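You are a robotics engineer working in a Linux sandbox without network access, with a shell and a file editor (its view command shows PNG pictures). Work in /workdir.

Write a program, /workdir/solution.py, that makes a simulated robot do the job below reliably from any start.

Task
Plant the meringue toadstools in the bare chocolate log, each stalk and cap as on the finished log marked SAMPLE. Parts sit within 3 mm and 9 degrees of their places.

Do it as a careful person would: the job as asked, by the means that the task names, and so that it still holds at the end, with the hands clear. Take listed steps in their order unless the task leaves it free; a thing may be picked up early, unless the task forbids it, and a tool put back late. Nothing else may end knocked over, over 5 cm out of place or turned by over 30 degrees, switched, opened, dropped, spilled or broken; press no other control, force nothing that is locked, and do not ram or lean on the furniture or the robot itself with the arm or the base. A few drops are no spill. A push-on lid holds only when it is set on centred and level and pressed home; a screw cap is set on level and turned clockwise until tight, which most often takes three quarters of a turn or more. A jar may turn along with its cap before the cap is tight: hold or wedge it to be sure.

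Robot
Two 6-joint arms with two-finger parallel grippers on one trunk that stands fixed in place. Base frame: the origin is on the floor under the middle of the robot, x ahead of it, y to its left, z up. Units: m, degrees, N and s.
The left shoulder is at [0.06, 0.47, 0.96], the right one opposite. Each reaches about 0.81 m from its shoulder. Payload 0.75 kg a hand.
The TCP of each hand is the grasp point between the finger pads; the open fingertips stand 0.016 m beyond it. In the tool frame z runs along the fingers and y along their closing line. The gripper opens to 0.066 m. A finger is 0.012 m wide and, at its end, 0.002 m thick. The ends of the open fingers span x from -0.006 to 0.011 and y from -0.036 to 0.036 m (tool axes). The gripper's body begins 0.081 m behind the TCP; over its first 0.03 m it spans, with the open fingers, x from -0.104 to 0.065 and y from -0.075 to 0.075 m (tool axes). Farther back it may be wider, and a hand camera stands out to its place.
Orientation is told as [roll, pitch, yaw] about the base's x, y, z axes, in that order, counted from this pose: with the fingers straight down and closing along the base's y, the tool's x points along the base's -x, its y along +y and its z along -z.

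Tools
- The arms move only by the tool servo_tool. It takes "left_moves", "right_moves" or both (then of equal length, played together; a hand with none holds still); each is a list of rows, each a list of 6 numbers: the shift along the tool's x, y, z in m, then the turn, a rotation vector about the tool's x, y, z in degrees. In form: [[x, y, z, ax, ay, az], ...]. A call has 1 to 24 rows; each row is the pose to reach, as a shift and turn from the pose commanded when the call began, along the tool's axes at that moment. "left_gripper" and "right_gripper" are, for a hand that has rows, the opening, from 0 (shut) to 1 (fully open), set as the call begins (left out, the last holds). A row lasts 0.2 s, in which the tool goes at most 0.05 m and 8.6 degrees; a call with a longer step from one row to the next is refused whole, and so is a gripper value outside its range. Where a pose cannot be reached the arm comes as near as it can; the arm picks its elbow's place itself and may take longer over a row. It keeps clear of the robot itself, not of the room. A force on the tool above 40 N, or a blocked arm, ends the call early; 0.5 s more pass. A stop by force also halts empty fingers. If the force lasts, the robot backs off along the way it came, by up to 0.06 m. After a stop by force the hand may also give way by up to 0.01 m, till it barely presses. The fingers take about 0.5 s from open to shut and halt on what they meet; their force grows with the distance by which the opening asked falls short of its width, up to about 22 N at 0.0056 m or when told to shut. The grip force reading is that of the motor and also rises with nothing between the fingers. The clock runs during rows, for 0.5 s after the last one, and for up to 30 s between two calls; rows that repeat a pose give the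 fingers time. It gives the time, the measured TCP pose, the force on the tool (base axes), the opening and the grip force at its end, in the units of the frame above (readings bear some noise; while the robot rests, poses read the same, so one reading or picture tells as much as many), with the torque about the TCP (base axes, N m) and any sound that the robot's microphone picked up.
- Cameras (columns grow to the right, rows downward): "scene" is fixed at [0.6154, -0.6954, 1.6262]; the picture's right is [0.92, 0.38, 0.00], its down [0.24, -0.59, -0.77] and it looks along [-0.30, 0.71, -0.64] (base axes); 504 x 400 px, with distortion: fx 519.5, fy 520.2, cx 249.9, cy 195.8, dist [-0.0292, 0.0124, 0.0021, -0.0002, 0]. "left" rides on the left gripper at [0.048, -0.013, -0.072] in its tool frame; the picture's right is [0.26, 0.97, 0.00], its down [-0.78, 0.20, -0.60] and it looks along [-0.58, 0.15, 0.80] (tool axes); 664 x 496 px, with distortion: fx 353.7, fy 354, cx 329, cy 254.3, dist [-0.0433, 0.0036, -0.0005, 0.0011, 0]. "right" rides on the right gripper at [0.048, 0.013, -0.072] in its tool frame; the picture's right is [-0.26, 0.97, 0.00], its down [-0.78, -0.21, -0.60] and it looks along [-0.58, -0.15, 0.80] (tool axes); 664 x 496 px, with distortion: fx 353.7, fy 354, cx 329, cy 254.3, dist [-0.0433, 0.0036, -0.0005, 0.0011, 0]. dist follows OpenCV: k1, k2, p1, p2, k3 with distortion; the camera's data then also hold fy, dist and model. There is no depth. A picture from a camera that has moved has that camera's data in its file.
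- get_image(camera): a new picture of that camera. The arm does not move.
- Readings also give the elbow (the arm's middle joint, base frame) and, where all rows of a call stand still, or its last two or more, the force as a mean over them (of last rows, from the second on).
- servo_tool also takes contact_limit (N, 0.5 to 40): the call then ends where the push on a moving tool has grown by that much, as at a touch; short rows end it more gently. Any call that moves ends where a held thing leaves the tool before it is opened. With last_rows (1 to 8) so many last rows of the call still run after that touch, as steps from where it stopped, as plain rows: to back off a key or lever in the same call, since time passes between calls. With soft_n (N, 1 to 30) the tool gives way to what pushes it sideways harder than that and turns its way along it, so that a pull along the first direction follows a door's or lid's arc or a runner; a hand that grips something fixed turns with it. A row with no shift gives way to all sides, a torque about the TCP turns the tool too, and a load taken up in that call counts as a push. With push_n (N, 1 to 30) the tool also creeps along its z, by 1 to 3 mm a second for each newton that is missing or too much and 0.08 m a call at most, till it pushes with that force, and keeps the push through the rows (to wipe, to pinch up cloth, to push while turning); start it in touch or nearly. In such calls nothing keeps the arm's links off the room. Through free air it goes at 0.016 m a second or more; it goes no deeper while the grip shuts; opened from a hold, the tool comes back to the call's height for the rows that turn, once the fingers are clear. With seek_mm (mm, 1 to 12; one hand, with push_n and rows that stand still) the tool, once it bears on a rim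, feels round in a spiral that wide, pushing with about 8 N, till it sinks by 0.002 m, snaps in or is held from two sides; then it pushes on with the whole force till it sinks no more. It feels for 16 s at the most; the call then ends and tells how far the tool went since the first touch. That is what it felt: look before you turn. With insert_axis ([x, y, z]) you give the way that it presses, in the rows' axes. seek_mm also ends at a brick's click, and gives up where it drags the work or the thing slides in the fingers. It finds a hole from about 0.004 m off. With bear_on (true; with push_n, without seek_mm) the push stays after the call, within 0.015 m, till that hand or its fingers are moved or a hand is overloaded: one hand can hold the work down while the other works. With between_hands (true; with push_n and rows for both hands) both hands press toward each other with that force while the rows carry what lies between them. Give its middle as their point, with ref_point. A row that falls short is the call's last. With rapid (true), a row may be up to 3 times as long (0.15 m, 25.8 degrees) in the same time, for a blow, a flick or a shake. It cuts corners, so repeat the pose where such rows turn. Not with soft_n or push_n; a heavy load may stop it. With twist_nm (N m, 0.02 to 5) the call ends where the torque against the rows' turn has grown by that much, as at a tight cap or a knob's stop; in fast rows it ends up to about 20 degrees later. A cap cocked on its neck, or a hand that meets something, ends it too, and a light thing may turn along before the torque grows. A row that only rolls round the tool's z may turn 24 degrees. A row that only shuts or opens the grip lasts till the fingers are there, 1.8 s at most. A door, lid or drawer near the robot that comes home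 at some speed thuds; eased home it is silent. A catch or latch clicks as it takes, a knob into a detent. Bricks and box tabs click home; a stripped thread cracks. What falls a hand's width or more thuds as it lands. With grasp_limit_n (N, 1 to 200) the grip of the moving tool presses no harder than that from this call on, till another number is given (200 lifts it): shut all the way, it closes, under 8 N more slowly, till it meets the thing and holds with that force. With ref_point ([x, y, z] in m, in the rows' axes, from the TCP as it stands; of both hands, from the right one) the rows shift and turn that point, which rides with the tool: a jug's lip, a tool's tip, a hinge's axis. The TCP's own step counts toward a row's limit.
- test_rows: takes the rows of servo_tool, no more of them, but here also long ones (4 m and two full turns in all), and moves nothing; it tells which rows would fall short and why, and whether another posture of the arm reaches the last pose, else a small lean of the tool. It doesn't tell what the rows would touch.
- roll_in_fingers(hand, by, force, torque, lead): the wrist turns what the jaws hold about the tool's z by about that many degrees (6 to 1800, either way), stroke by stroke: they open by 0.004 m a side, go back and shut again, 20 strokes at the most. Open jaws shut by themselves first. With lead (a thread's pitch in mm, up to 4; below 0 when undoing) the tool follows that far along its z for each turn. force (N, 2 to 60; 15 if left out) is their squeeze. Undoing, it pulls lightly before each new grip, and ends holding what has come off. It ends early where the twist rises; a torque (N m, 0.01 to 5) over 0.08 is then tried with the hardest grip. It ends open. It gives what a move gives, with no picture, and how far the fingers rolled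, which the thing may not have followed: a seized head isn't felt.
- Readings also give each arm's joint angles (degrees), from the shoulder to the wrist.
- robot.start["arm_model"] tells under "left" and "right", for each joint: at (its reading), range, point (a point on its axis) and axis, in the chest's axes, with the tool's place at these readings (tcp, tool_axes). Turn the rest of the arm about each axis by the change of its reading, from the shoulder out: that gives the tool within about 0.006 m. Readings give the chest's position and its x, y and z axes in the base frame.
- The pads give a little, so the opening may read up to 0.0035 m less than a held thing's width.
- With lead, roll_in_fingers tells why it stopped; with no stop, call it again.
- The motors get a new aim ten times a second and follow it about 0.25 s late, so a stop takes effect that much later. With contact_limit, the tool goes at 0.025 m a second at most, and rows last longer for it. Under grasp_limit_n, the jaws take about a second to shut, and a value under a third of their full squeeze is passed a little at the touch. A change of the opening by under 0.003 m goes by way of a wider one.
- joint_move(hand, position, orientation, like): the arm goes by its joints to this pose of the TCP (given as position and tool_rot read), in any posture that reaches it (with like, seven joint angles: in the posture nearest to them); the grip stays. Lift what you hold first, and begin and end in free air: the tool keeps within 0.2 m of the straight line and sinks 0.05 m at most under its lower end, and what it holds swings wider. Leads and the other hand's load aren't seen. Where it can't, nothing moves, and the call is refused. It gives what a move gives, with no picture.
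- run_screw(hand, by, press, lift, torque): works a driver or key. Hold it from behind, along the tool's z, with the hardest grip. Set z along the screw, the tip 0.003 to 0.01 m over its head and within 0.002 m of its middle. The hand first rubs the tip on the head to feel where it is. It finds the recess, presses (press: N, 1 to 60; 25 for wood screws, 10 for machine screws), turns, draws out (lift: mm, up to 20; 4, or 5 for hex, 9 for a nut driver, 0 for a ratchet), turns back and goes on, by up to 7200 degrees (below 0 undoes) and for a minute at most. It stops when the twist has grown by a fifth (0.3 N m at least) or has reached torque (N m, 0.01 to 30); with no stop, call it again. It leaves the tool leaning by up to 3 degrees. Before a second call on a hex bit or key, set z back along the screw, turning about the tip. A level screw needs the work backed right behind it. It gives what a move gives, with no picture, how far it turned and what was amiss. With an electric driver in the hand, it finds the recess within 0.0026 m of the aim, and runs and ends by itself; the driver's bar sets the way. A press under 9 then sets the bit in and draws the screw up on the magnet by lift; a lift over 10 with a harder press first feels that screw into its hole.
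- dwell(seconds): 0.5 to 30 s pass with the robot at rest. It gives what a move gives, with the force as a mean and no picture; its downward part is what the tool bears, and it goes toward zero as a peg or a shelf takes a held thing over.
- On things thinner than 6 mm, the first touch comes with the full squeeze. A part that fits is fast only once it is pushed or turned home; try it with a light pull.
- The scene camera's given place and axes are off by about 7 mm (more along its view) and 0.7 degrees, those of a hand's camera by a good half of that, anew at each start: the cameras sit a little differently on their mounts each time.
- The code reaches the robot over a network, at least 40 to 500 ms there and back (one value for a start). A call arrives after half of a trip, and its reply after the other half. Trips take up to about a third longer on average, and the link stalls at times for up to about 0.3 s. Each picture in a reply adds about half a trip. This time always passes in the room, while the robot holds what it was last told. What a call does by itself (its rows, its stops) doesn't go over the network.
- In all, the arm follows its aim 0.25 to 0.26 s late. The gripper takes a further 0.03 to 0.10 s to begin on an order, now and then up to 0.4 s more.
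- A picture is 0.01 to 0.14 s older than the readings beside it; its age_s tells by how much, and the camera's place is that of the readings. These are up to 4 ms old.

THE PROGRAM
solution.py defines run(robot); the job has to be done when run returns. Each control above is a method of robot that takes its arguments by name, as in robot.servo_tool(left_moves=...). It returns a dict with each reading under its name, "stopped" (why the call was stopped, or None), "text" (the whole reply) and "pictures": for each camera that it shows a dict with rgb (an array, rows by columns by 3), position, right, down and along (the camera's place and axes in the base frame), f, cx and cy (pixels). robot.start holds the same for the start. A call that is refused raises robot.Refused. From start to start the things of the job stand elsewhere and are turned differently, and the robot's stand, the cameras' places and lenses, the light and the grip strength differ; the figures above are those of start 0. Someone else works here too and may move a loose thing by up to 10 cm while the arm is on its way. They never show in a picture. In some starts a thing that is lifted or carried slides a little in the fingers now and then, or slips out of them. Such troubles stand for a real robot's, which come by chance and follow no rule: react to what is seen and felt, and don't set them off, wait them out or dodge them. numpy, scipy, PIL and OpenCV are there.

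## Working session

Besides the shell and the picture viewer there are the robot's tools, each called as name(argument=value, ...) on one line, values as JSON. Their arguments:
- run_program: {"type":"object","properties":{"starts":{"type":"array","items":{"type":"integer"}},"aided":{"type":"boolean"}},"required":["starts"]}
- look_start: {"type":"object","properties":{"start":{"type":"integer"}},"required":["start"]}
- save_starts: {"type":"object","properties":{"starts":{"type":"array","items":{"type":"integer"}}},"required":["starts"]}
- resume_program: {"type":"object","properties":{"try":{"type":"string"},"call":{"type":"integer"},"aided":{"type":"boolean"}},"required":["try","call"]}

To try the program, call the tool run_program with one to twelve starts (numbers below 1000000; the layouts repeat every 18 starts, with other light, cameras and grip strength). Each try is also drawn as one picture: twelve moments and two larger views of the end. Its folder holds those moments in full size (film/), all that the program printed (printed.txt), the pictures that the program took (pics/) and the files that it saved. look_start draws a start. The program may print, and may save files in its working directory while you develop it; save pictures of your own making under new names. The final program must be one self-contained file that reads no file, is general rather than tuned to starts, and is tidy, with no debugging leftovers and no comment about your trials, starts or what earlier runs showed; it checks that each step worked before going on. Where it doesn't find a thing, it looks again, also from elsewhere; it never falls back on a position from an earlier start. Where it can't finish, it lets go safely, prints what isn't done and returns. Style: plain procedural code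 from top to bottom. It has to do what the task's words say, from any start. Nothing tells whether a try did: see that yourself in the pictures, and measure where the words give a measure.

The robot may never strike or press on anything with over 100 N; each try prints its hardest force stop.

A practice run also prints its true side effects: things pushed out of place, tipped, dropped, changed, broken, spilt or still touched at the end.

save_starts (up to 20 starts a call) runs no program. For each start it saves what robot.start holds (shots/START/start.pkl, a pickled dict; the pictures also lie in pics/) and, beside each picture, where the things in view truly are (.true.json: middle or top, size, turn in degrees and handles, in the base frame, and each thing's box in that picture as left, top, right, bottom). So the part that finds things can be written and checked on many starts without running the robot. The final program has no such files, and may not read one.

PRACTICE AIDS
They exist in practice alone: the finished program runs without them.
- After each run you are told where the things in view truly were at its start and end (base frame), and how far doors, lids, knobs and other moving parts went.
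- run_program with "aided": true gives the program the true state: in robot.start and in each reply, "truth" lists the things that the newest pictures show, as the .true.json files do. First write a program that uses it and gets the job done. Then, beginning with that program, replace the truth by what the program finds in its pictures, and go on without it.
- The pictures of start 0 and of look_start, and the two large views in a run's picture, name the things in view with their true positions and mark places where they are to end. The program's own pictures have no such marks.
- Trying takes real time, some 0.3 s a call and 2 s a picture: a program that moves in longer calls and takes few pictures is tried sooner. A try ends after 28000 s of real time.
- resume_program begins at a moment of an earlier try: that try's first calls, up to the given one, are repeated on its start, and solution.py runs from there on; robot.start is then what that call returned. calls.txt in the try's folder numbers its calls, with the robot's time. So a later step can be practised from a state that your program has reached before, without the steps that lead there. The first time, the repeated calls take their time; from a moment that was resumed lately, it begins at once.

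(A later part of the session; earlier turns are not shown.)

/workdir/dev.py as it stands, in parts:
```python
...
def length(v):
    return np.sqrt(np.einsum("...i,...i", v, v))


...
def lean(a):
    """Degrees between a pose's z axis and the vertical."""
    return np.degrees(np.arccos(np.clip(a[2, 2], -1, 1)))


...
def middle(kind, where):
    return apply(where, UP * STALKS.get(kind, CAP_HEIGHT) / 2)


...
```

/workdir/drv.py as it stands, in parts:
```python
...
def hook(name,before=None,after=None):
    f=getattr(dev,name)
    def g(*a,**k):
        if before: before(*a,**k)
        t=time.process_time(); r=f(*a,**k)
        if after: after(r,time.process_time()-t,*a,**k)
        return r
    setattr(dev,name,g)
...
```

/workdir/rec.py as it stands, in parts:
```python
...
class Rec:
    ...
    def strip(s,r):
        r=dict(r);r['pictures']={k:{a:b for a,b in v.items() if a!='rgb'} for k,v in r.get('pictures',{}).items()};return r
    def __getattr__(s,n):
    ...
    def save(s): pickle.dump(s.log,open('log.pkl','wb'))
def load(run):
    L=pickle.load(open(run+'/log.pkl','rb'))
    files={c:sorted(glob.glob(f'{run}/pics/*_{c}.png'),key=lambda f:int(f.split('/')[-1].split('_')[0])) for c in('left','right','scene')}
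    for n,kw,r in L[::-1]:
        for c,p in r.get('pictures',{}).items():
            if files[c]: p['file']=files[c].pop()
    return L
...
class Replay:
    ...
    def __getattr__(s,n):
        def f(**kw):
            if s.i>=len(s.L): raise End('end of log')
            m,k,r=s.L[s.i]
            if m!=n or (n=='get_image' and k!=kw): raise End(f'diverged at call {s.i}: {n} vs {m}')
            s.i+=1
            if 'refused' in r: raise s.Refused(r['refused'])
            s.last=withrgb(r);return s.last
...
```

```bash
cd /workdir; cat runs/013_start1/debug.txt | cut -c1-170
```

```text
[44 t=105] stock (28s)
[44 t=105]    part short [585.4   9.7 923.6] lean 0 score 1.84 float 0.5
[44 t=105]    part short [244.9  -6.8 922.1] lean 0 score 1.61 float -1.0
[44 t=105]    part tall [328.6 232.6 930.3] lean 0 score 1.53 float 0.3
[44 t=105]    part tall [ 318.4 -232.1  928.4] lean 0 score 1.60 float -1.7
[44 t=105]    part tall [ 298.3 -102.7  937.4] lean 0 score 1.45 float 0.6
[44 t=105]    part yellow [356.4 -32.  921.2] lean 0 score 1.82 float 0.3
[44 t=105]    part yellow [394.8 210.8 914.1] lean 0 score 1.83 float 0.2
[44 t=105]    part brown [362.2  69.6 921.8] lean 0 score 1.69 float 0.8
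[44 t=105]    part red [ 510.  -226.3  912.7] lean 0 score 1.84 float -1.3
[44 t=105]    part red [294.5 304.6 913.9] lean 0 score 1.84 float -0.1
[44 t=105]    planted [0, 0, 0, 0, 0] log [488.3   8.3 904.8] level 905.0
[44 t=105] PLAN short at [244.9  -6.8 922.1] lean 0 -> hole 3 by left cost 0.2 ease 0 tilt 25 open 32 (1s)
[48 t=146]   refit[pick] short [ 0.3  0.4 -0.5] lean 0.1 score 1.58
[48 t=146]   intruded False (0.4s)
[50 t=150]   refit[pick] short [ 0.3 -0.4 -0.7] lean 0.2 score 1.62
[56 t=161]   settle True [-0.1  0.4 -0.  -0.1 -0.1  0.1]
[58 t=166]   pick None open 15.6
[60 t=171]   in_hand [-3.4 -0.  -0.3 -0.1  1.5  0.1] open 15.6 (0.7s)
[60 t=171]   bring: it slid in the fingers
[62 t=175]   in_hand [-3.5 -0.  -0.3 -0.1  1.8  0. ] open 15.6 (0.7s)
[62 t=175]   goal [ 1.  -0.8  0.4] (0.1s)
[64 t=179]   in_hand [-3.2  0.  -0.2 -0.   0.2  0. ] open 15.6 (0.7s)
[64 t=179]   goal [ 1.2 -0.8  0.4] (0.1s)
[67 t=185]   settle True [ 0.   0.3  0.8 -0.1 -0.1  0. ]
[70 t=190]   in_hand [-2.1 -0.2 -0.9  0.5  8.7 -0.2] open 15.6 (0.7s)
[70 t=190]   lodged None [-3.5  3.3  0.1  6.1  5.9  0. ]
[73 t=196]   refit[confirm] short [-0.3 -0.2  0.1] lean 0.8 score 1.67
[73 t=196]   confirm True
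[73 t=196] PLAN short at [585.4   9.7 923.6] lean 0 -> hole 1 by left cost 4.9 ease 0 tilt 40 open 32 (0s)
[76 t=202]   refit[pick] short [ 2.1 -0.5 -0.7] lean 0.0 score 1.66
[76 t=202]   intruded False (0.4s)
[78 t=207]   refit[pick] short [ 0.2 -0.   0. ] lean 0.1 score 1.74
[79 t=209]   settle True [-0.7 -0.3  0.9  0.  -0.3  0. ]
[81 t=215]   pick None open 15.9
[83 t=219]   in_hand [-2.  -0.1 -0.6 -0.4 -0.5  0.3] open 15.9 (0.1s)
[83 t=219]   goal [ 1.4 -0.5  0. ] (0.0s)
[85 t=223]   in_hand [-2.  -0.  -0.7 -0.4 -0.8  0.3] open 15.9 (0.1s)
[85 t=223]   goal [ 1.5 -0.3  0.1] (0.1s)
[86 t=225]   settle True [-0.4 -0.3 -1.   0.1  0.1  0.1]
[89 t=230]   in_hand [-2.5  0.  -0.  -0.1  1.6  0.1] open 15.9 (0.7s)
[89 t=230]   lodged None [ 0.  -0.6  0.8  1.6  1.6  0. ]
[92 t=237]   refit[confirm] short [ 1.4 -1.2 -0.5] lean 1.8 score 1.60
[92 t=237]   confirm True
[92 t=237] PLAN tall at [328.6 232.6 930.3] lean 0 -> hole 4 by left cost 0.1 ease 0 tilt 20 open 32 (1s)
[95 t=245]   refit[pick] tall [ 0.5  0.8 -1. ] lean 0.1 score 1.58
[95 t=245]   intruded False (0.3s)
[97 t=249]   refit[pick] tall [ 0.5 -0.5 -1.1] lean 0.2 score 1.67
[99 t=253]   settle True [ 0.  -0.6  0.1 -0.1 -0.1  0.2]
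[101 t=258]   pick None open 14.8
[103 t=264]   in_hand [-0.7  0.1 -0.5  0.6  1.  -0.2] open 14.8 (0.1s)
[103 t=264]   goal [ 0.9 -0.5  0.9] (0.0s)
[105 t=267]   in_hand [-0.7  0.1 -0.5  0.5  0.9 -0.2] open 14.8 (0.1s)
[105 t=267]   goal [ 1.  -0.6  0.9] (0.1s)
[110 t=276]   settle True [-0.4 -0.2 -1.5  0.4  0.3 -0.1]
[113 t=280]   in_hand [-0.6  0.2 -0.4  0.3  1.  -0.1] open 14.8 (0.0s)
[113 t=280]   lodged None [-0.4 -0.2  0.6  0.2 -0.1  0. ]
[116 t=286]   refit[confirm] tall [-0.2 -0.2  0.1] lean 0.7 score 1.70
[116 t=286]   confirm True
[116 t=286] PLAN tall at [ 318.4 -232.1  928.4] lean 0 -> hole 0 by right cost 0.2 ease 0 tilt 25 open 32 (0s)
[121 t=302]   refit[pick] tall [-0.4  0.2 -1. ] lean 0.1 score 1.61
[121 t=302]   intruded False (0.4s)
[123 t=305]   refit[pick] tall [ 0.8  0.4 -1.1] lean 0.2 score 1.57
[126 t=311]   settle True [ 0.6 -0.1  0.5  0.2 -0.  -0.2]
[128 t=317]   pick None open 15.2
[130 t=322]   in_hand [ 0.3  0.2  1.   1.4 -0.6 -0.6] open 14.5 (0.1s)
[130 t=322]   goal [ 1.   1.3 -0.2] (0.0s)
[132 t=326]   in_hand [ 0.4  0.1  1.   1.4 -0.8 -0.6] open 14.5 (0.1s)
[132 t=326]   goal [ 0.9  1.3 -0.2] (0.1s)
[137 t=335]   settle True [-0.5 -0.2 -1.6 -0.2 -0.4  0. ]
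[140 t=340]   in_hand [-0.3  0.3 -0.3  0.8 -0.2 -0.4] open 15.1 (0.7s)
[140 t=340]   lodged None [-0.3  0.6 -0.6  0.1  0.8  0. ]
[143 t=346]   refit[confirm] tall [ 0.4  0.7 -0.2] lean 1.7 score 1.59
[143 t=346]   confirm True
[143 t=346] PLAN tall at [ 298.3 -102.7  937.4] lean 0 -> hole 2 by left cost 0.6 ease 0 tilt 35 open 32 (0s)
[149 t=366]   refit[pick] tall [ 0.7 -0.1 -0.8] lean 0.2 score 1.41
[149 t=366]   intruded False (0.8s)
[151 t=371]   refit[pick] tall [ 0.6 -1.1 -1.5] lean 0.3 score 1.56
[153 t=375]   settle True [-0.4  0.3 -0.6 -0.3  0.   0. ]
[155 t=381]   pick None open 15.0
[157 t=385]   in_hand [-1.5 -0.1 -0.8 -0.7  0.4  0.5] open 15.0 (0.1s)
[157 t=385]   goal [ 0.9 -0.5  0.4] (0.1s)
[159 t=389]   in_hand [-1.5 -0.  -1.  -0.8  0.6  0.5] open 15.0 (0.1s)
[159 t=389]   goal [ 1.4 -0.7 -0. ] (0.1s)
[162 t=395]   settle True [ 0.3  0.5 -0.7 -0.1 -0.3  0.1]
[165 t=399]   in_hand [-1.1  0.  -0.7 -0.3  0.1  0.2] open 15.0 (0.7s)
[165 t=399]   lodged None [-0.6  0.1 -2.6 -0.5  0.   0. ]
[168 t=406]   refit[confirm] tall [ 0.6 -0.4 -0.6] lean 1.3 score 1.66
[168 t=406]   confirm True
[168 t=406] PLAN yellow at [394.8 210.8 914.1] lean 0 -> hole 3 by left cost 0.6 ease 0 tilt 25 open 49 (1s)
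[171 t=414]   refit[pick] yellow [-0.3  1.1  0.4] lean 0.0 score 1.68
[171 t=414]   intruded False (0.9s)
[173 t=419]   refit[pick] yellow [ 0.3 -0.1 -0.6] lean 0.1 score 1.74
[177 t=426]   settle True [ 0.1 -0.7  0.7 -0.3 -0.2  0.5]
[179 t=432]   pick None open 33.3
[181 t=437]   in_hand [-0.3 -0.   0.6 -0.2 -1.7  0.1] open 33.3 (0.1s)
[181 t=437]   refit[locate_goal] short [ 0.3 -0.4 -0.2] lean 0.2 score 1.68
[181 t=437]   goal [ 0.2 -0.4 -0.2] (0.1s)
[183 t=440]   in_hand [-0.2 -0.   0.5  0.1 -1.2 -0. ] open 33.3 (0.1s)
[183 t=440]   refit[locate_goal] short [ 0.3 -0.3 -0.1] lean 0.3 score 1.77
[183 t=440]   goal [ 0.2 -0.3 -0.1] (0.1s)
[185 t=444]   settle True [ 0.1 -0.2  1.5  0.  -0.   0. ]
[188 t=448]   in_hand [-0.2 -0.   0.4  0.5 -0.6 -0.2] open 33.3 (0.0s)
[188 t=448]   lodged None [-0.4  0.3 -0.7  0.1  0.7  0. ]
[191 t=454]   refit[confirm] yellow [-0.3 -0.1  0.6] lean 0.9 score 1.65
[191 t=454]   confirm True
[191 t=454] PLAN red at [ 510.  -226.3  912.7] lean 0 -> hole 1 by right cost 0.9 ease 0 tilt 30 open 57 (0s)
[196 t=470]   refit[pick] red [-0.7  0.1  0. ] lean 0.1 score 1.68
[196 t=470]   intruded False (0.3s)
[198 t=475]   refit[pick] red [-0.1 -0.   0.1] lean 0.1 score 0.88
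[198 t=475]   pick things have been moved open 57.2
[242 t=584]   refit[inspect_slot] short [-0.3  0.2  1.2] lean 3.0 score 1.40
[242 t=584]   refit[inspect_slot] tall [-0.2  0.4 -0.2] lean 0.3 score 1.82
[242 t=584]   refit[inspect_slot] short [-0.2 -0.6  0. ] lean 0.7 score 1.79
[242 t=584]   refit[inspect_slot] tall [-0.7 -0.4 -0.8] lean 1.5 score 1.15
[242 t=584]   refit[inspect_slot] short [ 2.  -0.1 -1.7] lean 1.6 score 1.35
[242 t=584]   refit[inspect_slot] tall [-1.1 -0.1  0.2] lean 0.7 score 1.81
[242 t=584]   refit[inspect_slot] yellow [ 2.2 -0.1 -0. ] lean 3.7 score 1.87
[242 t=584]   refit[inspect_slot] short [ 1.6 -0.3 -1.7] lean 4.9 score 1.28
[242 t=584]   refit[inspect_slot] tall [ 1.5 -0.6 -2.3] lean 0.5 score 1.68
[242 t=584] stock (7s)
[242 t=584]    part yellow [356.4 -31.7 921. ] lean 0 score 1.87 float 0.1
[242 t=584]    part brown [362.4  69.3 921.7] lean 0 score 1.69 float 0.7
[242 t=584]    part red [ 440.9 -276.3  911.4] lean 0 score 1.78 float -2.2
[242 t=584]    part red [294.5 304.4 913.6] lean 0 score 1.80 float -0.0
[242 t=584]    planted [np.int64(1), np.int64(1), np.int64(1), np.int64(2), np.int64(1)] log [488.6   8.7 904.2] level 904.7
[242 t=584] PLAN red at [ 440.9 -276.3  911.4] lean 0 -> hole 1 by right cost 1.8 ease 0 tilt 30 open 57 (0s)
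[245 t=603]   refit[pick] red [-0.8  0.3 -0. ] lean 0.1 score 1.65
[245 t=603]   intruded False (0.4s)
[247 t=608]   refit[pick] red [-0.   0.2 -0.4] lean 0.2 score 1.73
[250 t=614]   settle True [ 0.1  0.1  0.3  0.4 -0.2  0.2]
[252 t=619]   pick None open 40.5
[255 t=626]   in_hand [-1.  -0.1 -0.1 -0.3 -2.1  0.2] open 40.5 (0.1s)
[255 t=626]   refit[locate_goal] short [ 0.2  0.1 -0.3] lean 0.3 score 1.62
[255 t=626]   goal [ 0.2  0.1 -0.3] (0.0s)
[257 t=630]   in_hand [-0.8 -0.1 -0.2 -0.1 -2.1  0.1] open 40.5 (0.1s)
[257 t=630]   refit[locate_goal] short [ 0.2  0.3 -0.3] lean 0.3 score 1.69
[257 t=630]   goal [ 0.1  0.2 -0.3] (0.1s)
[264 t=642]   settle True [ 0.2  0.4 -0.5  0.1 -0.2 -0.2]
[267 t=646]   in_hand [-0.9 -0.2 -0.1 -0.1 -1.9  0.1] open 40.5 (0.0s)
[267 t=646]   lodged None [ 0.  -0.4 -0.8 -0.2  0.3  0. ]
[270 t=652]   refit[confirm] red [-1.2 -0.1  0.4] lean 0.7 score 1.62
[270 t=652]   confirm True
[270 t=652] PLAN red at [294.5 304.4 913.6] lean 0 -> hole 4 by left cost 0.3 ease 0 tilt 20 open 57 (0s)
[275 t=668]   refit[pick] red [-0.7  1.2 -0.1] lean 0.0 score 1.66
[275 t=668]   intruded False (0.3s)
[277 t=672]   refit[pick] red [ 0.1 -0.  -0. ] lean 0.1 score 1.78
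[279 t=676]   settle True [-0.  -0.  -0.8 -0.5 -0.   0.2]
[281 t=682]   pick None open 41.2
[284 t=688]   in_hand [-0.9  0.   0.5 -0.2 -3.   0.1] open 41.2 (0.1s)
[284 t=688]   refit[locate_goal] tall [-0.3 -1.3  0.2] lean 0.2 score 1.63
[284 t=688]   goal [-0.3 -1.3  0.2] (0.0s)
[286 t=691]   in_hand [-0.9  0.   0.4  0.1 -2.3 -0. ] open 41.2 (0.1s)
[286 t=691]   refit[locate_goal] tall [-0.1 -1.4  0.1] lean 0.0 score 1.76
[286 t=691]   goal [-0.1 -1.4  0.1] (0.1s)
[294 t=706]   settle True [ 0.  -0.4 -1.3  0.   0.3 -0. ]
[297 t=709]   in_hand [-0.8  0.   0.2  0.4 -1.9 -0.2] open 41.2 (0.0s)
[297 t=709]   lodged None [-0.7 -0.1 -0.7  0.3  0.9  0. ]
[300 t=715]   refit[confirm] red [-1.  -1.   0.8] lean 0.3 score 1.65
[300 t=715]   confirm True
[300 t=715] PLAN yellow at [356.4 -31.7 921. ] lean 0 -> hole 0 by right cost 0.3 ease 0 tilt 25 open 49 (0s)
[306 t=733]   refit[pick] yellow [-0.1  0.2  0.3] lean 0.0 score 1.71
[306 t=733]   intruded False (0.7s)
[308 t=738]   refit[pick] yellow [-0.   0.1 -0.2] lean 0.1 score 1.79
[311 t=744]   settle True [-0.4  0.4  0.9  0.2  0.2  0.1]
[313 t=749]   pick None open 33.0
[315 t=753]   in_hand [ 0.7 -0.1  0.7  0.3 -3.2 -0.1] open 33.0 (0.1s)
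[315 t=753]   refit[locate_goal] tall [ 0.4  1.1 -0. ] lean 0.3 score 1.61
[315 t=753]   goal [ 0.3  1.  -0. ] (0.0s)
[317 t=756]   in_hand [ 0.7 -0.   0.7  0.2 -2.8 -0.1] open 33.0 (0.1s)
[317 t=756]   refit[locate_goal] tall [ 0.3  1.1 -0.1] lean 0.3 score 1.74
[317 t=756]   goal [ 0.3  1.  -0.1] (0.1s)
[320 t=762]   settle True [ 0.2  0.  -1.2  0.  -0.1 -0. ]
[323 t=766]   in_hand [ 0.8 -0.   0.7 -0.  -2.2  0. ] open 33.0 (0.0s)
[323 t=766]   lodged None [-0.2  0.3  0.4 -0.3  0.6  0. ]
[326 t=771]   refit[confirm] yellow [-0.3  1.1  0.4] lean 1.4 score 1.65
[326 t=771]   confirm True
[326 t=771] PLAN brown at [362.4  69.3 921.7] lean 0 -> hole 2 by right cost 0.9 ease 0 tilt 40 open 53 (0s)
[329 t=779]   refit[pick] brown [ 0.5  0.  -0.2] lean 0.0 score 1.32
[329 t=779]   intruded False (1.0s)
[331 t=784]   refit[pick] brown [ 0.   0.4 -0.3] lean 0.1 score 1.16
[333 t=788]   settle True [-0.2  0.1  0.2  0.1 -0.   0.1]
[335 t=794]   pick None open 36.3
[337 t=798]   in_hand [-0.9 -0.1 -0.5 -0.3  0.6  0.2] open 36.4 (0.1s)
[337 t=798]   refit[locate_goal] tall [-0.7  0.5 -0.4] lean 0.3 score 1.51
[337 t=798]   goal [-0.8  0.4 -0.4] (0.0s)
[339 t=802]   in_hand [-0.9 -0.1 -0.5 -0.3  0.7  0.2] open 36.4 (0.1s)
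[339 t=802]   refit[locate_goal] tall [-1.   0.5 -0.4] lean 0.2 score 1.61
[339 t=802]   goal [-1.   0.4 -0.4] (0.1s)
[345 t=812]   settle True [ 0.3 -0.2 -0.1 -0.3  0.1  0.1]
[348 t=816]   in_hand [-0.8  0.1 -0.7 -0.4  1.1  0.4] open 36.4 (0.6s)
[348 t=816]   lodged None [-0.8 -0.4 -1.2 -0.4  0.5  0. ]
[351 t=823]   refit[confirm] brown [-2.2 -0.4 -0.4] lean 1.2 score 1.53
[351 t=823]   confirm True
[351 t=823] no plan (0s)
[395 t=930]   refit[inspect_slot] yellow [-0.2 -1.4 -0.5] lean 4.5 score 1.80
[395 t=930]   refit[inspect_slot] red [-0.2  0.4 -0.5] lean 1.6 score 1.75
[395 t=930]   refit[inspect_slot] brown [ 1.2  0.1 -0.2] lean 1.9 score 1.71
[395 t=930]   refit[inspect_slot] yellow [ 2.2  0.3 -0.2] lean 2.4 score 1.74
[395 t=930]   refit[inspect_slot] red [ 1.3 -0.3 -0. ] lean 1.6 score 1.84
[395 t=930] stock (3s)
[395 t=930]    planted [np.int64(2), np.int64(2), np.int64(2), np.int64(2), np.int64(2)] log [489.    7.8 904.4] level 904.3
[395 t=930] no plan (0s)
[395 t=930] END real 1262s cpu 115s
```

View /workdir/runs/013_start1/film.png

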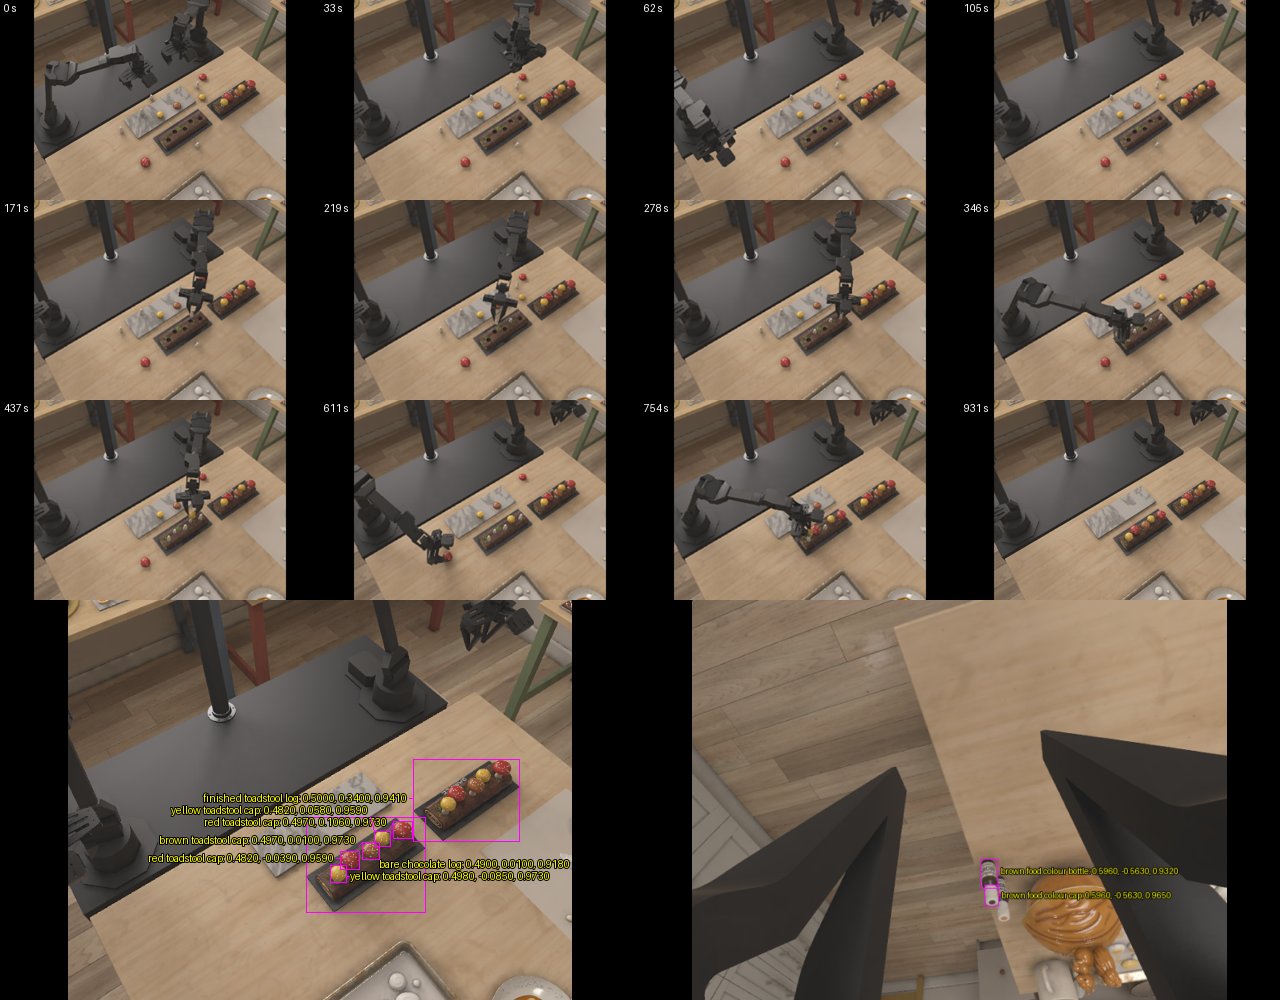

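```bash
cd /workdir; cat > an20.py <<'EOF'
"""replay a run; compare estimates with truth"""
import sys,pickle,os
import dev,rec,drv
from dev import *
run=sys.argv[1]; os.makedirs('/tmp/rp',exist_ok=True); run=os.path.abspath(run); os.chdir('/tmp/rp')
r=rec.Replay(run); drv.R[0]=r
def truth_of(kind,near):
    T=[t for t in r.last.get('truth',[]) if t['name'].startswith(kind+' toad')]
    if not T: return None
    return min(T,key=lambda t:length(np.array(t['centre'])-near))
OFF=[np.zeros(3)]; ROWS=[]
def ih(res,dt,v,load):
    k=load['kind']; tool=v['camera']@v['arm']['tool_in_camera']; g=middle(k,tool@load['gripped'])
    t=truth_of(k,g)
    if t is None or res is None: print(r.i,k,'no truth'); return
    e=middle(k,tool@res); c=np.array(t['centre'])
    print(r.i,k,v['arm']['hand'],'gripped-true',(g-c)*1000,'fit-true',(e-c)*1000,'lean g %.1f fit %.1f true %s'%(lean(tool@load['gripped']),lean(tool@res),t.get('tilt')))
def rf(res,dt,views,kind,guess,*a):
    who=sys._getframe(2).f_code.co_name
    if who in('pick','confirm','locate_goal'):
        e=middle(kind,res[0]); t=truth_of(kind,e)
        if t: print(r.i,'   ',who,kind,views[0]['arm']['hand'],'fit-true',(e-np.array(t['centre']))*1000,'true',np.array(t['centre'])*1000,t.get('tilt'))
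drv.hook('in_hand',None,ih); drv.hook('refit',None,rf)
try: dev.run(r)
except rec.End as e: print(e)
EOF
time python3 an20.py runs/013_start1 | cut -c1-160
```

```text
calibration: 88% of 6381 sightings fit, views off the model by 0.4 mm
sample: yellow on tall, red on short, brown on tall, yellow on short, red on tall
48     pick short left fit-true [-0.8 -0.4  3.5] true [246.  -6. 918.] 0
50     pick short left fit-true [-0.5 -0.8  2.8] true [246.  -6. 918.] 0
60 short left gripped-true [-2.5 -0.8  2.6] fit-true [-0.6 -3.   4.4] lean g 0.7 fit 1.3 true 0
short stalk: it slid in the fingers
62 short left gripped-true [-2.5 -0.4  2.3] fit-true [-0.7 -2.6  4.1] lean g 0.9 fit 0.9 true 1
64 short left gripped-true [-1.6 -0.7  2.3] fit-true [ 0.2 -2.8  4. ] lean g 1.8 fit 1.6 true 2
70 short left gripped-true [-1.7  0.2  2.3] fit-true [-1.3 -0.8  4.3] lean g 0.2 fit 8.5 true 0
73     confirm short left fit-true [-0.8 -1.9  4.9] true [481.  58. 940.] 0
76     pick short left fit-true [-0.5 -2.8  4.9] true [588.  12. 918.] 0
78     pick short left fit-true [-0.3 -2.8  4.9] true [588.  12. 918.] 0
83 short left gripped-true [-1.7 -1.4  1.7] fit-true [-1.  -2.3  3.4] lean g 0.4 fit 1.1 true 1
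85 short left gripped-true [-1.4 -0.7  2.5] fit-true [-0.7 -1.5  4.3] lean g 0.6 fit 0.4 true 0
89 short left gripped-true [-0.7 -0.8  2. ] fit-true [ 0.5 -2.1  3.7] lean g 0.6 fit 2.2 true 0
92     confirm short left fit-true [-0.6 -1.9  4.2] true [482. -39. 940.] 0
95     pick tall left fit-true [-0.9 -1.6  4.4] true [330. 235. 925.] 0
97     pick tall left fit-true [-0.4 -2.   3.3] true [330. 235. 925.] 0
103 tall left gripped-true [-0.9 -2.8  2.9] fit-true [-0.5 -3.   3.7] lean g 0.2 fit 1.3 true 1
105 tall left gripped-true [-0.9 -2.8  3.8] fit-true [-0.4 -3.1  4.5] lean g 0.9 fit 0.1 true 1
113 tall left gripped-true [-0.2 -2.1  4. ] fit-true [ 0.2 -2.2  4.6] lean g 1.0 fit 0.2 true 1
116     confirm tall left fit-true [-0.4 -1.9  5. ] true [497. 106. 947.] 0
121     pick tall right fit-true [-2.9  0.1  2.4] true [ 321. -232.  925.] 0
123     pick tall right fit-true [-2.1  0.5  1.3] true [ 321. -232.  925.] 0
130 tall right gripped-true [-2.6 -1.9  4.4] fit-true [-2.6 -1.7  3.3] lean g 0.3 fit 1.4 true 1
132 tall right gripped-true [-2.2 -1.6  4.7] fit-true [-2.3 -1.5  3.6] lean g 1.5 fit 0.3 true 1
140 tall right gripped-true [0.  1.  0.5] fit-true [-0.1  1.3  0.9] lean g 1.7 fit 0.9 true 7
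143     confirm tall right fit-true [-2.9 -1.1  4.5] true [499. -86. 947.] 0
149     pick tall left fit-true [-1.  -0.8  3.6] true [ 300. -102.  933.] 0
151     pick tall left fit-true [-0.4 -1.9  2.1] true [ 300. -102.  933.] 0
157 tall left gripped-true [-1.7 -2.6  1.8] fit-true [-1.3 -3.1  3.4] lean g 0.6 fit 0.3 true 0
159 tall left gripped-true [-1.2 -1.6  2.1] fit-true [-0.8 -2.1  3.8] lean g 0.9 fit 0.2 true 0
165 tall left gripped-true [ 0.1 -2.5  2.2] fit-true [ 0.5 -2.8  3.4] lean g 0.9 fit 0.5 true 1
168     confirm tall left fit-true [-1.1 -2.1  4.1] true [498.  10. 947.] 0
171     pick yellow left fit-true [-1.6 -1.1  5.5] true [396. 213. 909.] 0
173     pick yellow left fit-true [-1.3 -1.2  5. ] true [396. 213. 909.] 0
181 yellow left gripped-true [-2.3 -1.8  5.2] fit-true [-1.9 -2.   4.9] lean g 0.3 fit 1.5 true 1
181     locate_goal short left fit-true [-0.3 -2.   4.7] true [481.  58. 940.] 0
183 yellow left gripped-true [-1.5 -1.4  5.5] fit-true [-1.2 -1.5  5.2] lean g 2.0 fit 1.0 true 2
183     locate_goal short left fit-true [-0.3 -2.   4.8] true [481.  58. 940.] 0
188 yellow left gripped-true [-1.9 -2.2  4.7] fit-true [-1.6 -2.4  4.4] lean g 1.3 fit 0.7 true 2
191     confirm yellow left fit-true [-1.9 -1.8  5.7] true [482.  58. 959.] 0
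196     pick red right fit-true [-3.7 -1.1  3.8] true [ 513. -225.  909.] 0
198     pick red right fit-true [66.2 49.8  3.9] true [ 443. -276.  909.] 0
red cap: things have been moved
245     pick red right fit-true [-2.9 -0.   2.4] true [ 443. -276.  909.] 0
247     pick red right fit-true [-3.   0.2  2. ] true [ 443. -276.  909.] 0
255 red right gripped-true [-2.2 -0.9  2. ] fit-true [-1.4 -0.8  2.6] lean g 0.9 fit 3.1 true 1
255     locate_goal short right fit-true [-1.4 -0.1  3.9] true [482. -39. 940.] 0
257 red right gripped-true [-1.6  0.   2. ] fit-true [-1.   0.1  2.7] lean g 2.3 fit 0.3 true 2
257     locate_goal short right fit-true [-1.5 -0.   3.9] true [482. -39. 940.] 0
267 red right gripped-true [-1.5 -0.3  2. ] fit-true [-0.8 -0.3  2.6] lean g 2.2 fit 0.3 true 2
270     confirm red right fit-true [-2.9 -0.4  4.9] true [482. -39. 959.] 0
275     pick red left fit-true [-1.2 -1.4  4.5] true [295. 307. 909.] 0
277     pick red left fit-true [-1.1 -1.4  4.4] true [295. 307. 909.] 0
284 red left gripped-true [-1.8 -1.4  4.3] fit-true [-1.1 -2.2  4.2] lean g 0.4 fit 2.6 true 1
284     locate_goal tall left fit-true [-0.3 -2.6  4.6] true [497. 106. 947.] 0
286 red left gripped-true [-1.7 -1.4  4.1] fit-true [-1.1 -2.1  4. ] lean g 2.9 fit 0.6 true 3
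286     locate_goal tall left fit-true [-0.1 -2.7  4.4] true [497. 106. 947.] 0
297 red left gripped-true [-1.1 -2.   4.4] fit-true [-0.5 -2.7  4.5] lean g 2.6 fit 0.9 true 3
300     confirm red left fit-true [-1.  -2.4  5.4] true [497. 106. 973.] 0
306     pick yellow right fit-true [-1.8 -0.5  4.3] true [358. -31. 917.] 0
308     pick yellow right fit-true [-1.8 -0.4  4.1] true [358. -31. 917.] 0
315 yellow right gripped-true [-1.4 -0.5  3.5] fit-true [-1.6 -0.8  2.6] lean g 0.4 fit 2.9 true 0
315     locate_goal tall right fit-true [-2.5 -0.3  4.2] true [499. -86. 947.] 0
317 yellow right gripped-true [-1.5 -0.2  4. ] fit-true [-1.9 -0.5  3.1] lean g 2.9 fit 0.1 true 3
317     locate_goal tall right fit-true [-2.5 -0.2  4.1] true [499. -86. 947.] 0
323 yellow right gripped-true [-2.1 -0.4  3.6] fit-true [-2.5 -0.8  2.8] lean g 2.8 fit 0.7 true 3
326     confirm yellow right fit-true [-2.2 -1.3  4.9] true [498. -85. 973.] 0
329     pick brown right fit-true [-1.2 -1.6  4.4] true [364.  71. 917.] 0
331     pick brown right fit-true [-1.1 -1.2  4.2] true [364.  71. 917.] 0
337 brown right gripped-true [-1.5 -1.5  2.3] fit-true [-1.1 -1.2  3.2] lean g 0.5 fit 1.2 true 0
337     locate_goal tall right fit-true [-2.2 -0.9  3.9] true [498.  10. 947.] 0
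339 brown right gripped-true [-1.4 -1.1  2.9] fit-true [-1.1 -0.8  3.8] lean g 1.0 fit 0.4 true 1
339     locate_goal tall right fit-true [-2.4 -0.8  3.9] true [498.  10. 947.] 0
348 brown right gripped-true [-1.2 -1.2  2.1] fit-true [-1.2 -1.   3. ] lean g 0.6 fit 0.6 true 1
351     confirm brown right fit-true [-2.7 -1.8  4.2] true [497.  10. 973.] 0
all five toadstools are planted as on the sample
real	1m56.080s
user	2m7.539s
sys	0m2.546s
```

```bash
cd /workdir; cat mont.py; cat > pv.py <<'EOF'
"""pv.py run out.png call call ... : crops of the pictures taken at (or just before) these calls"""
import sys,rec,numpy as np,cv2
from PIL import Image
run,out=sys.argv[1:3]; L=rec.load(run); ims=[]; crop='-c' in sys.argv
for c in [a for a in sys.argv[3:] if a!='-c']:
    i=min(int(c),len(L)-1)
    while not (L[i][0]=='get_image'): i-=1
    p=list(L[i][2]['pictures'].values())[0]; im=np.array(Image.open(p['file']).convert('RGB'))
    if crop: im=cv2.resize(im[130:440,170:500],None,fx=1.5,fy=1.5,interpolation=cv2.INTER_CUBIC)
    im=np.ascontiguousarray(im); cv2.putText(im,'%d %s'%(i,L[i][1]['camera']),(5,18),0,0.6,(255,255,0),2); ims.append(im)
n=3 if crop else 2
while len(ims)%n: ims.append(0*ims[0])
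Image.fromarray(np.vstack([np.hstack(ims[k:k+n]) for k in range(0,len(ims),n)])).save(out)
EOF
python3 pv.py runs/013_start1 v/a.png 64 70 73 132 140 143 -c
python3 - <<'EOF'
import rec,numpy as np
L=rec.load('/workdir/runs/013_start1')
for i in range(126,144):
    n,k,r=L[i]; print(i,n,r.get('t'),r.get('right_position'),r.get('right_grip_width'),r.get('right_finger_force'),[(t['centre'],t.get('tilt')) for t in r.get('truth',[]) if t['name'].startswith('tall') and abs(t['centre'][1]+0.09)<.04 and t['centre'][0]>.45] if n=='get_image' else '')
EOF
```

```text
import sys
from PIL import Image, ImageDraw
def mont(files,out,cols=2,scale=1.0,crop=None):
    ims=[Image.open(f).convert('RGB') if isinstance(f,str) else Image.fromarray(f) for f in files]
    if crop: ims=[i.crop(crop) for i in ims]
    ims=[i.resize((int(i.width*scale),int(i.height*scale)),Image.LANCZOS) for i in ims]
    w=max(i.width for i in ims);h=max(i.height for i in ims)
    W=Image.new('RGB',(w*cols,h*((len(ims)+cols-1)//cols)))
    for k,i in enumerate(ims):
        W.paste(i,((k%cols)*w,(k//cols)*h))
        ImageDraw.Draw(W).text(((k%cols)*w+3,(k//cols)*h+2),files[k].split('/')[-1] if isinstance(files[k],str) else str(k),fill=(0,255,0))
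    W.save(out)
if __name__=='__main__':
    mont(sys.argv[4:],sys.argv[1],int(sys.argv[2]),float(sys.argv[3]))
126 servo_tool 314.5 [0.3198, -0.231, 0.938] 0.0152 9.9 
127 servo_tool 317.0 [0.3195, -0.2322, 0.9627] 0.0152 9.4 
128 servo_tool 322.2 [0.4913, -0.093, 1.0141] 0.0145 9.7 
129 get_image None None None None [([0.494, -0.092, 1.0], 1)]
130 servo_tool 325.7 [0.4975, -0.0855, 0.9895] 0.0145 9.3 
131 get_image None None None None [([0.499, -0.085, 0.975], 1)]
132 servo_tool 328.2 [0.4982, -0.0855, 0.9812] 0.0145 9.9 
133 servo_tool 329.9 [0.4985, -0.0853, 0.9795] 0.0145 10.1 
134 servo_tool 331.5 [0.4968, -0.0863, 0.9763] 0.0145 9.5 
135 servo_tool 333.1 [0.4987, -0.0848, 0.9803] 0.0145 9.7 
136 servo_tool 334.8 [0.4982, -0.0851, 0.9806] 0.0145 9.5 
137 servo_tool 337.0 [0.4985, -0.0846, 0.975] 0.0145 10.4 
138 servo_tool 339.5 [0.4976, -0.0849, 0.9615] 0.0151 12.2 
139 get_image None None None None [([0.497, -0.087, 0.951], 7)]
140 servo_tool 342.8 [0.4972, -0.0852, 0.9599] 0.0259 0.0 
141 servo_tool 346.2 [0.4979, -0.0869, 0.9929] 0.0259 0.1 
142 get_image None None None None [([0.499, -0.086, 0.947], 0)]
143 servo_tool 352.5 [0.2826, -0.5237, 1.1673] 0.0259 0.1 
```

View /workdir/v/a.png

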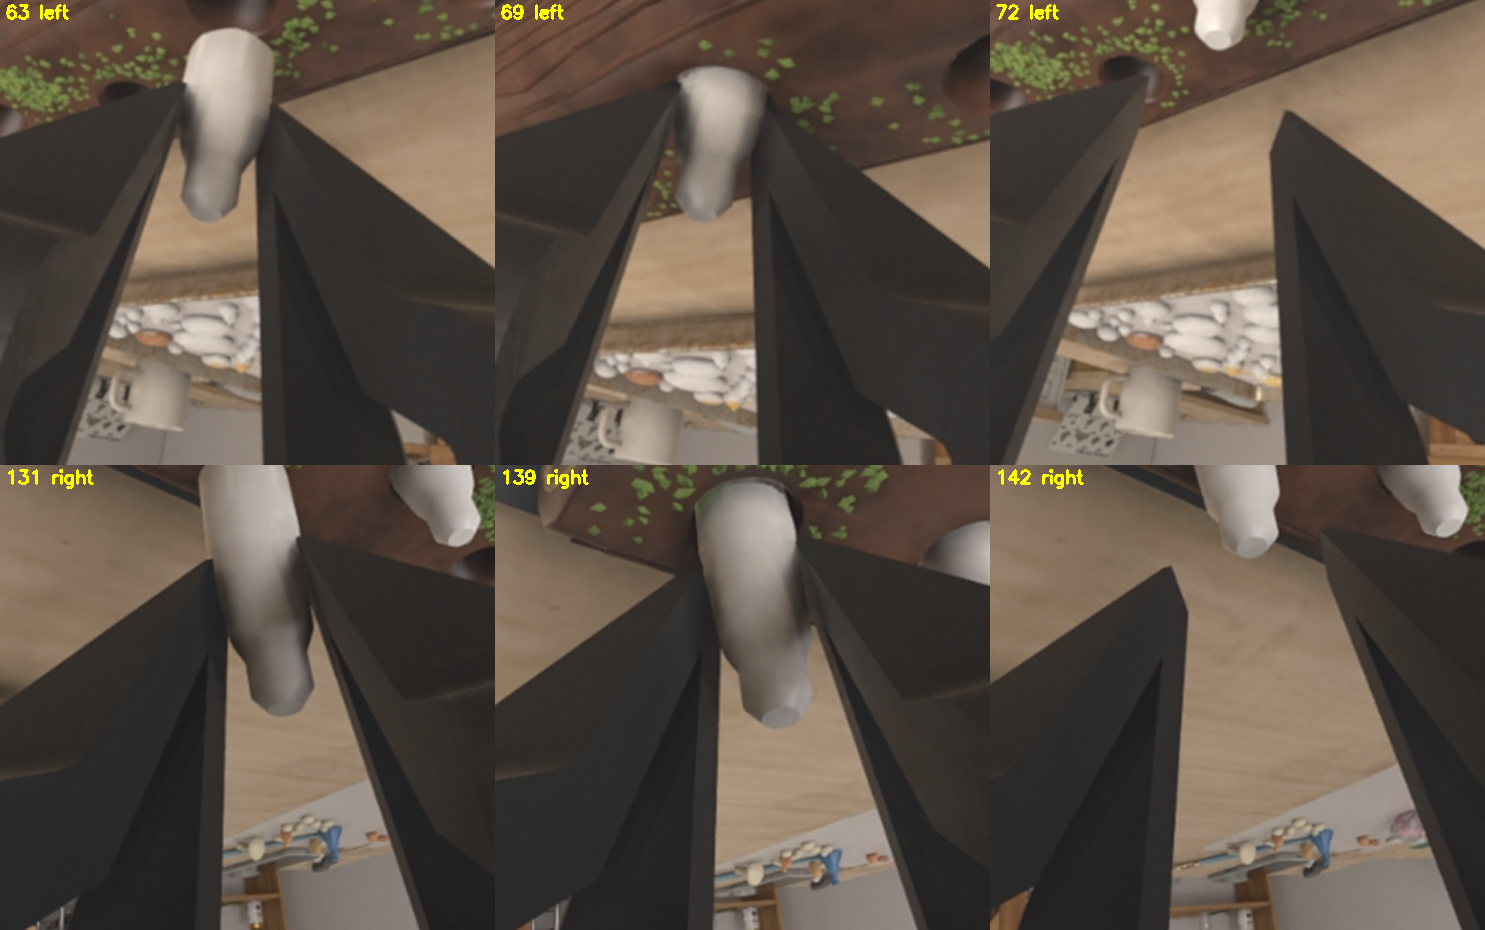

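```bash
cd /workdir; for d in runs/009_* runs/013*; do echo $d $(stat -c '%y' $d/log.pkl | cut -c12-19) $(ls -t $d/pics | tail -1 | xargs -I{} stat -c '%y' $d/pics/{} | cut -c12-19); done; ls runs/013_start1; head -c 1500 runs/013_start1/calls.txt; cat truths.txt | cut -c1-420 | head -40
```

```text
runs/009_start10 20:22:33 00:00:00
runs/009_start2 20:22:28 00:00:00
runs/009_start3 20:22:29 00:00:00
runs/009_start4 20:22:53 00:00:00
runs/009_start5 20:22:35 00:00:00
runs/009_start8 20:22:47 00:00:00
runs/013_start1 22:27:51 00:00:00
calls.txt
debug.txt
film
film.png
job_115.pkl
job_142.pkl
job_167.pkl
job_190.pkl
job_241.pkl
job_269.pkl
job_299.pkl
job_325.pkl
job_350.pkl
job_394.pkl
job_43.pkl
job_72.pkl
job_91.pkl
log.pkl
pics
printed.txt
solution.py
1 5.0 s servo_tool
2 9.2 s servo_tool
3 9.6 s get_image
4 12.6 s servo_tool
5 12.9 s get_image
6 17.9 s servo_tool
7 18.2 s get_image
8 23.8 s servo_tool
9 24.1 s get_image
10 27.3 s servo_tool
11 27.6 s get_image
12 33.3 s servo_tool
13 33.6 s get_image
14 37.1 s servo_tool
15 37.4 s get_image
16 41.2 s servo_tool
17 41.5 s get_image
18 45.5 s servo_tool
19 45.8 s get_image
20 49.5 s servo_tool
21 49.8 s get_image
22 55.4 s servo_tool
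23 58.4 s servo_tool
24 58.8 s get_image
25 61.8 s servo_tool
26 62.1 s get_image
27 67.2 s servo_tool
28 67.5 s get_image
29 73.1 s servo_tool
30 73.4 s get_image
31 76.7 s servo_tool
32 77.0 s get_image
33 82.6 s servo_tool
34 83.0 s get_image
35 86.4 s servo_tool
36 86.7 s get_image
37 90.5 s servo_tool
38 90.9 s get_image
39 95.0 s servo_tool
40 95.3 s get_image
41 98.9 s servo_tool
42 99.2 s get_image
43 104.9 s servo_tool
44 140.7 s servo_tool
45 143.5 s servo_tool
46 145.5 s servo_tool
47 145.9 s get_image
48 149.8 s servo_tool
49 150.1 s get_image
50 152.4 s servo_tool
51 154.1 s servo_tool
52 155.7 s servo_tool
53 157.3 s servo_tool
54 159.0 s servo_tool
55 160.6 s servo_tool
56 163.4 s servo_tool
57 166.1 s servo_tool
58 171.1 s servo_tool
59 171.4 s get_image
60 174.7 s servo_tool
61 175.1 s get_image
62 178.9 s servo_tool
63 179.3 s get_image
64 182.1 s servo_tool
65 183.8 s servo_tool
66 185.4 s servo_tool
67 187.4 s servo_tool
68 189.5 s servo_tool
69 189.8 s get_image
70 192.5 s servo_tool
71 195.8 s servo_tool
72 196.2 s get_ima== 0 [0.3163, 0.2735, 1.1226] [0.3007, -0.47, 1.1585] [0.0001, -0.0001, 0.96] [ 0.6154 -0.6954  1.6262]
   marble meringue board            [0.331, 0.074, 0.904] [0.36, 0.125, 0.008] -86.0 0 True 
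   brown food colour bottle         [0.596, -0.463, 0.932] [0.025, 0.025, 0.064] -90.0 0 False 
   red toadstool cap                [0.372, 0.222, 0.917] [0.044, 0.043, 0.019] -54.0 0 True 
   yellow toadstool cap             [0.343, -0.181, 0.909] [0.036, 0.035, 0.019] 54.0 0 True 
   brown toadstool cap              [0.617, 0.106, 0.909] [0.04, 0.039, 0.019] -134.0 0 True 
   red toadstool cap                [0.285, 0.078, 0.917] [0.044, 0.043, 0.019] -123.0 0 True 
   yellow toadstool cap             [0.293, 0.219, 0.917] [0.036, 0.035, 0.019] 70.0 0 True 
   brown food colour cap            [0.596, -0.463, 0.965] [0.019, 0.019, 0.026] -90.0 0 False 
   squirrel lid                     [0.688, -0.344, 1.018] [0.167, 0.142, 0.12] -90.0 0 True 
   bare chocolate log               [0.49, 0.11, 0.918] [0.28, 0.11, 0.036] -90.0 0 True 
   finished toadstool log           [0.5, 0.44, 0.941] [0.28, 0.11, 0.083] -90.0 0 True 
   tall toadstool stalk             [0.442, -0.139, 0.925] [0.018, 0.018, 0.05] 86.0 0 True 
   short toadstool stalk            [0.397, 0.3, 0.918] [0.018, 0.018, 0.036] -73.0 0 True 
   tall toadstool stalk             [0.314, 0.023, 0.933] [0.018, 0.018, 0.05] -62.0 0 True 
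   short toadstool stalk            [0.458, -0.084, 0.918] [0.018, 0.018, 0.036] 35.0 0 True 
   tall toadstool stalk             [0.435, -0.048, 0.908] [0.018, 0.018, 0.05] 98.0 94 True 
== 1 [0.2642, 0.1209, 1.1207] [0.2737, -0.095, 1.1206] [-0.0002, -0.0002, 0.9599] [ 0.8973 -0.4305  2.0237]
   marble meringue board            [0.335, -0.01, 0.904] [0.36, 0.125, 0.008] -90.0 0 True 
   red toadstool cap                [0.513, -0.225, 0.909] [0.044, 0.043, 0.019] 160.0 0 True 
   yellow toadstool cap             [0.358, -0.031, 0.917] [0.036, 0.035, 0.019] -162.0 0 True 
   brown toadstool cap              [0.364, 0.071, 0.917] [0.04, 0.039, 0.019] 76.0 0 True 
   red toadstool cap                [0.295, 0.307, 0.909] [0.044, 0.043, 0.019] 129.0 0 True 
   yellow toadstool cap             [0.396, 0.213, 0.909] [0.036, 0.035, 0.019] 160.0 0 True 
   bare chocolate log               [0.49, 0.01, 0.918] [0.28, 0.11, 0.036] -90.0 0 True 
   finished toadstool log           [0.5, 0.34, 0.941] [0.28, 0.11, 0.083] -90.0 0 True 
   tall toadstool stalk             [0.321, -0.232, 0.925] [0.018, 0.018, 0.05] 131.0 0 True 
   short toadstool stalk            [0.246, -0.006, 0.918] [0.018, 0.018, 0.036] -119.0 0 True 
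   tall toadstool stalk             [0.33, 0.235, 0.925] [0.018, 0.018, 0.05] 153.0 0 True 
   short toadstool stalk            [0.588, 0.012, 0.918] [0.018, 0.018, 0.036] -37.0 0 True 
   tall toadstool stalk             [0.3, -0.102, 0.933] [0.018, 0.018, 0.05] 158.0 0 True 
== 2 [0.3458, 0.3046, 1.1219] [0.3006, -0.47, 1.158] [0.0001, -0.0001, 0.9602] [ 0.8973 -0.0716  1.839 ]
   marble meringue board            [0.385, 0.09, 0.904] [0.36, 0.125, 0.008] -90.0 0 True 
   brown food colour bottle         [0.646, -0.463, 0.932] [0.025, 0.025, 0.064] -90.0 0 True 
   red toadstool cap                [0.326, 0.094, 0.917] [0.044, 0.043, 0.019] -105.0 0 True 
   yellow toadstool cap             [0.429, 0.111, 0.917] [0.036, 0.035, 0.019] 160.0 0 True 
   brown toadstool cap              [0.411, 0.405, 0.909] [0.04, 0.039, 0.019] -11.0 0 True 
   red toadstool cap                [0.443, 0.254, 0.917] [0.044, 0.043, 0.019] -23.0 0 True 
   yellow toadstool cap             [0.325, -0.033, 0.917] [0.036, 0.035, 0.019] 143.0 0 True 
   brown food colour cap            [0.646, -0.463, 0.965] [0.019, 0.019, 0.026] -90.0 0 True 
```

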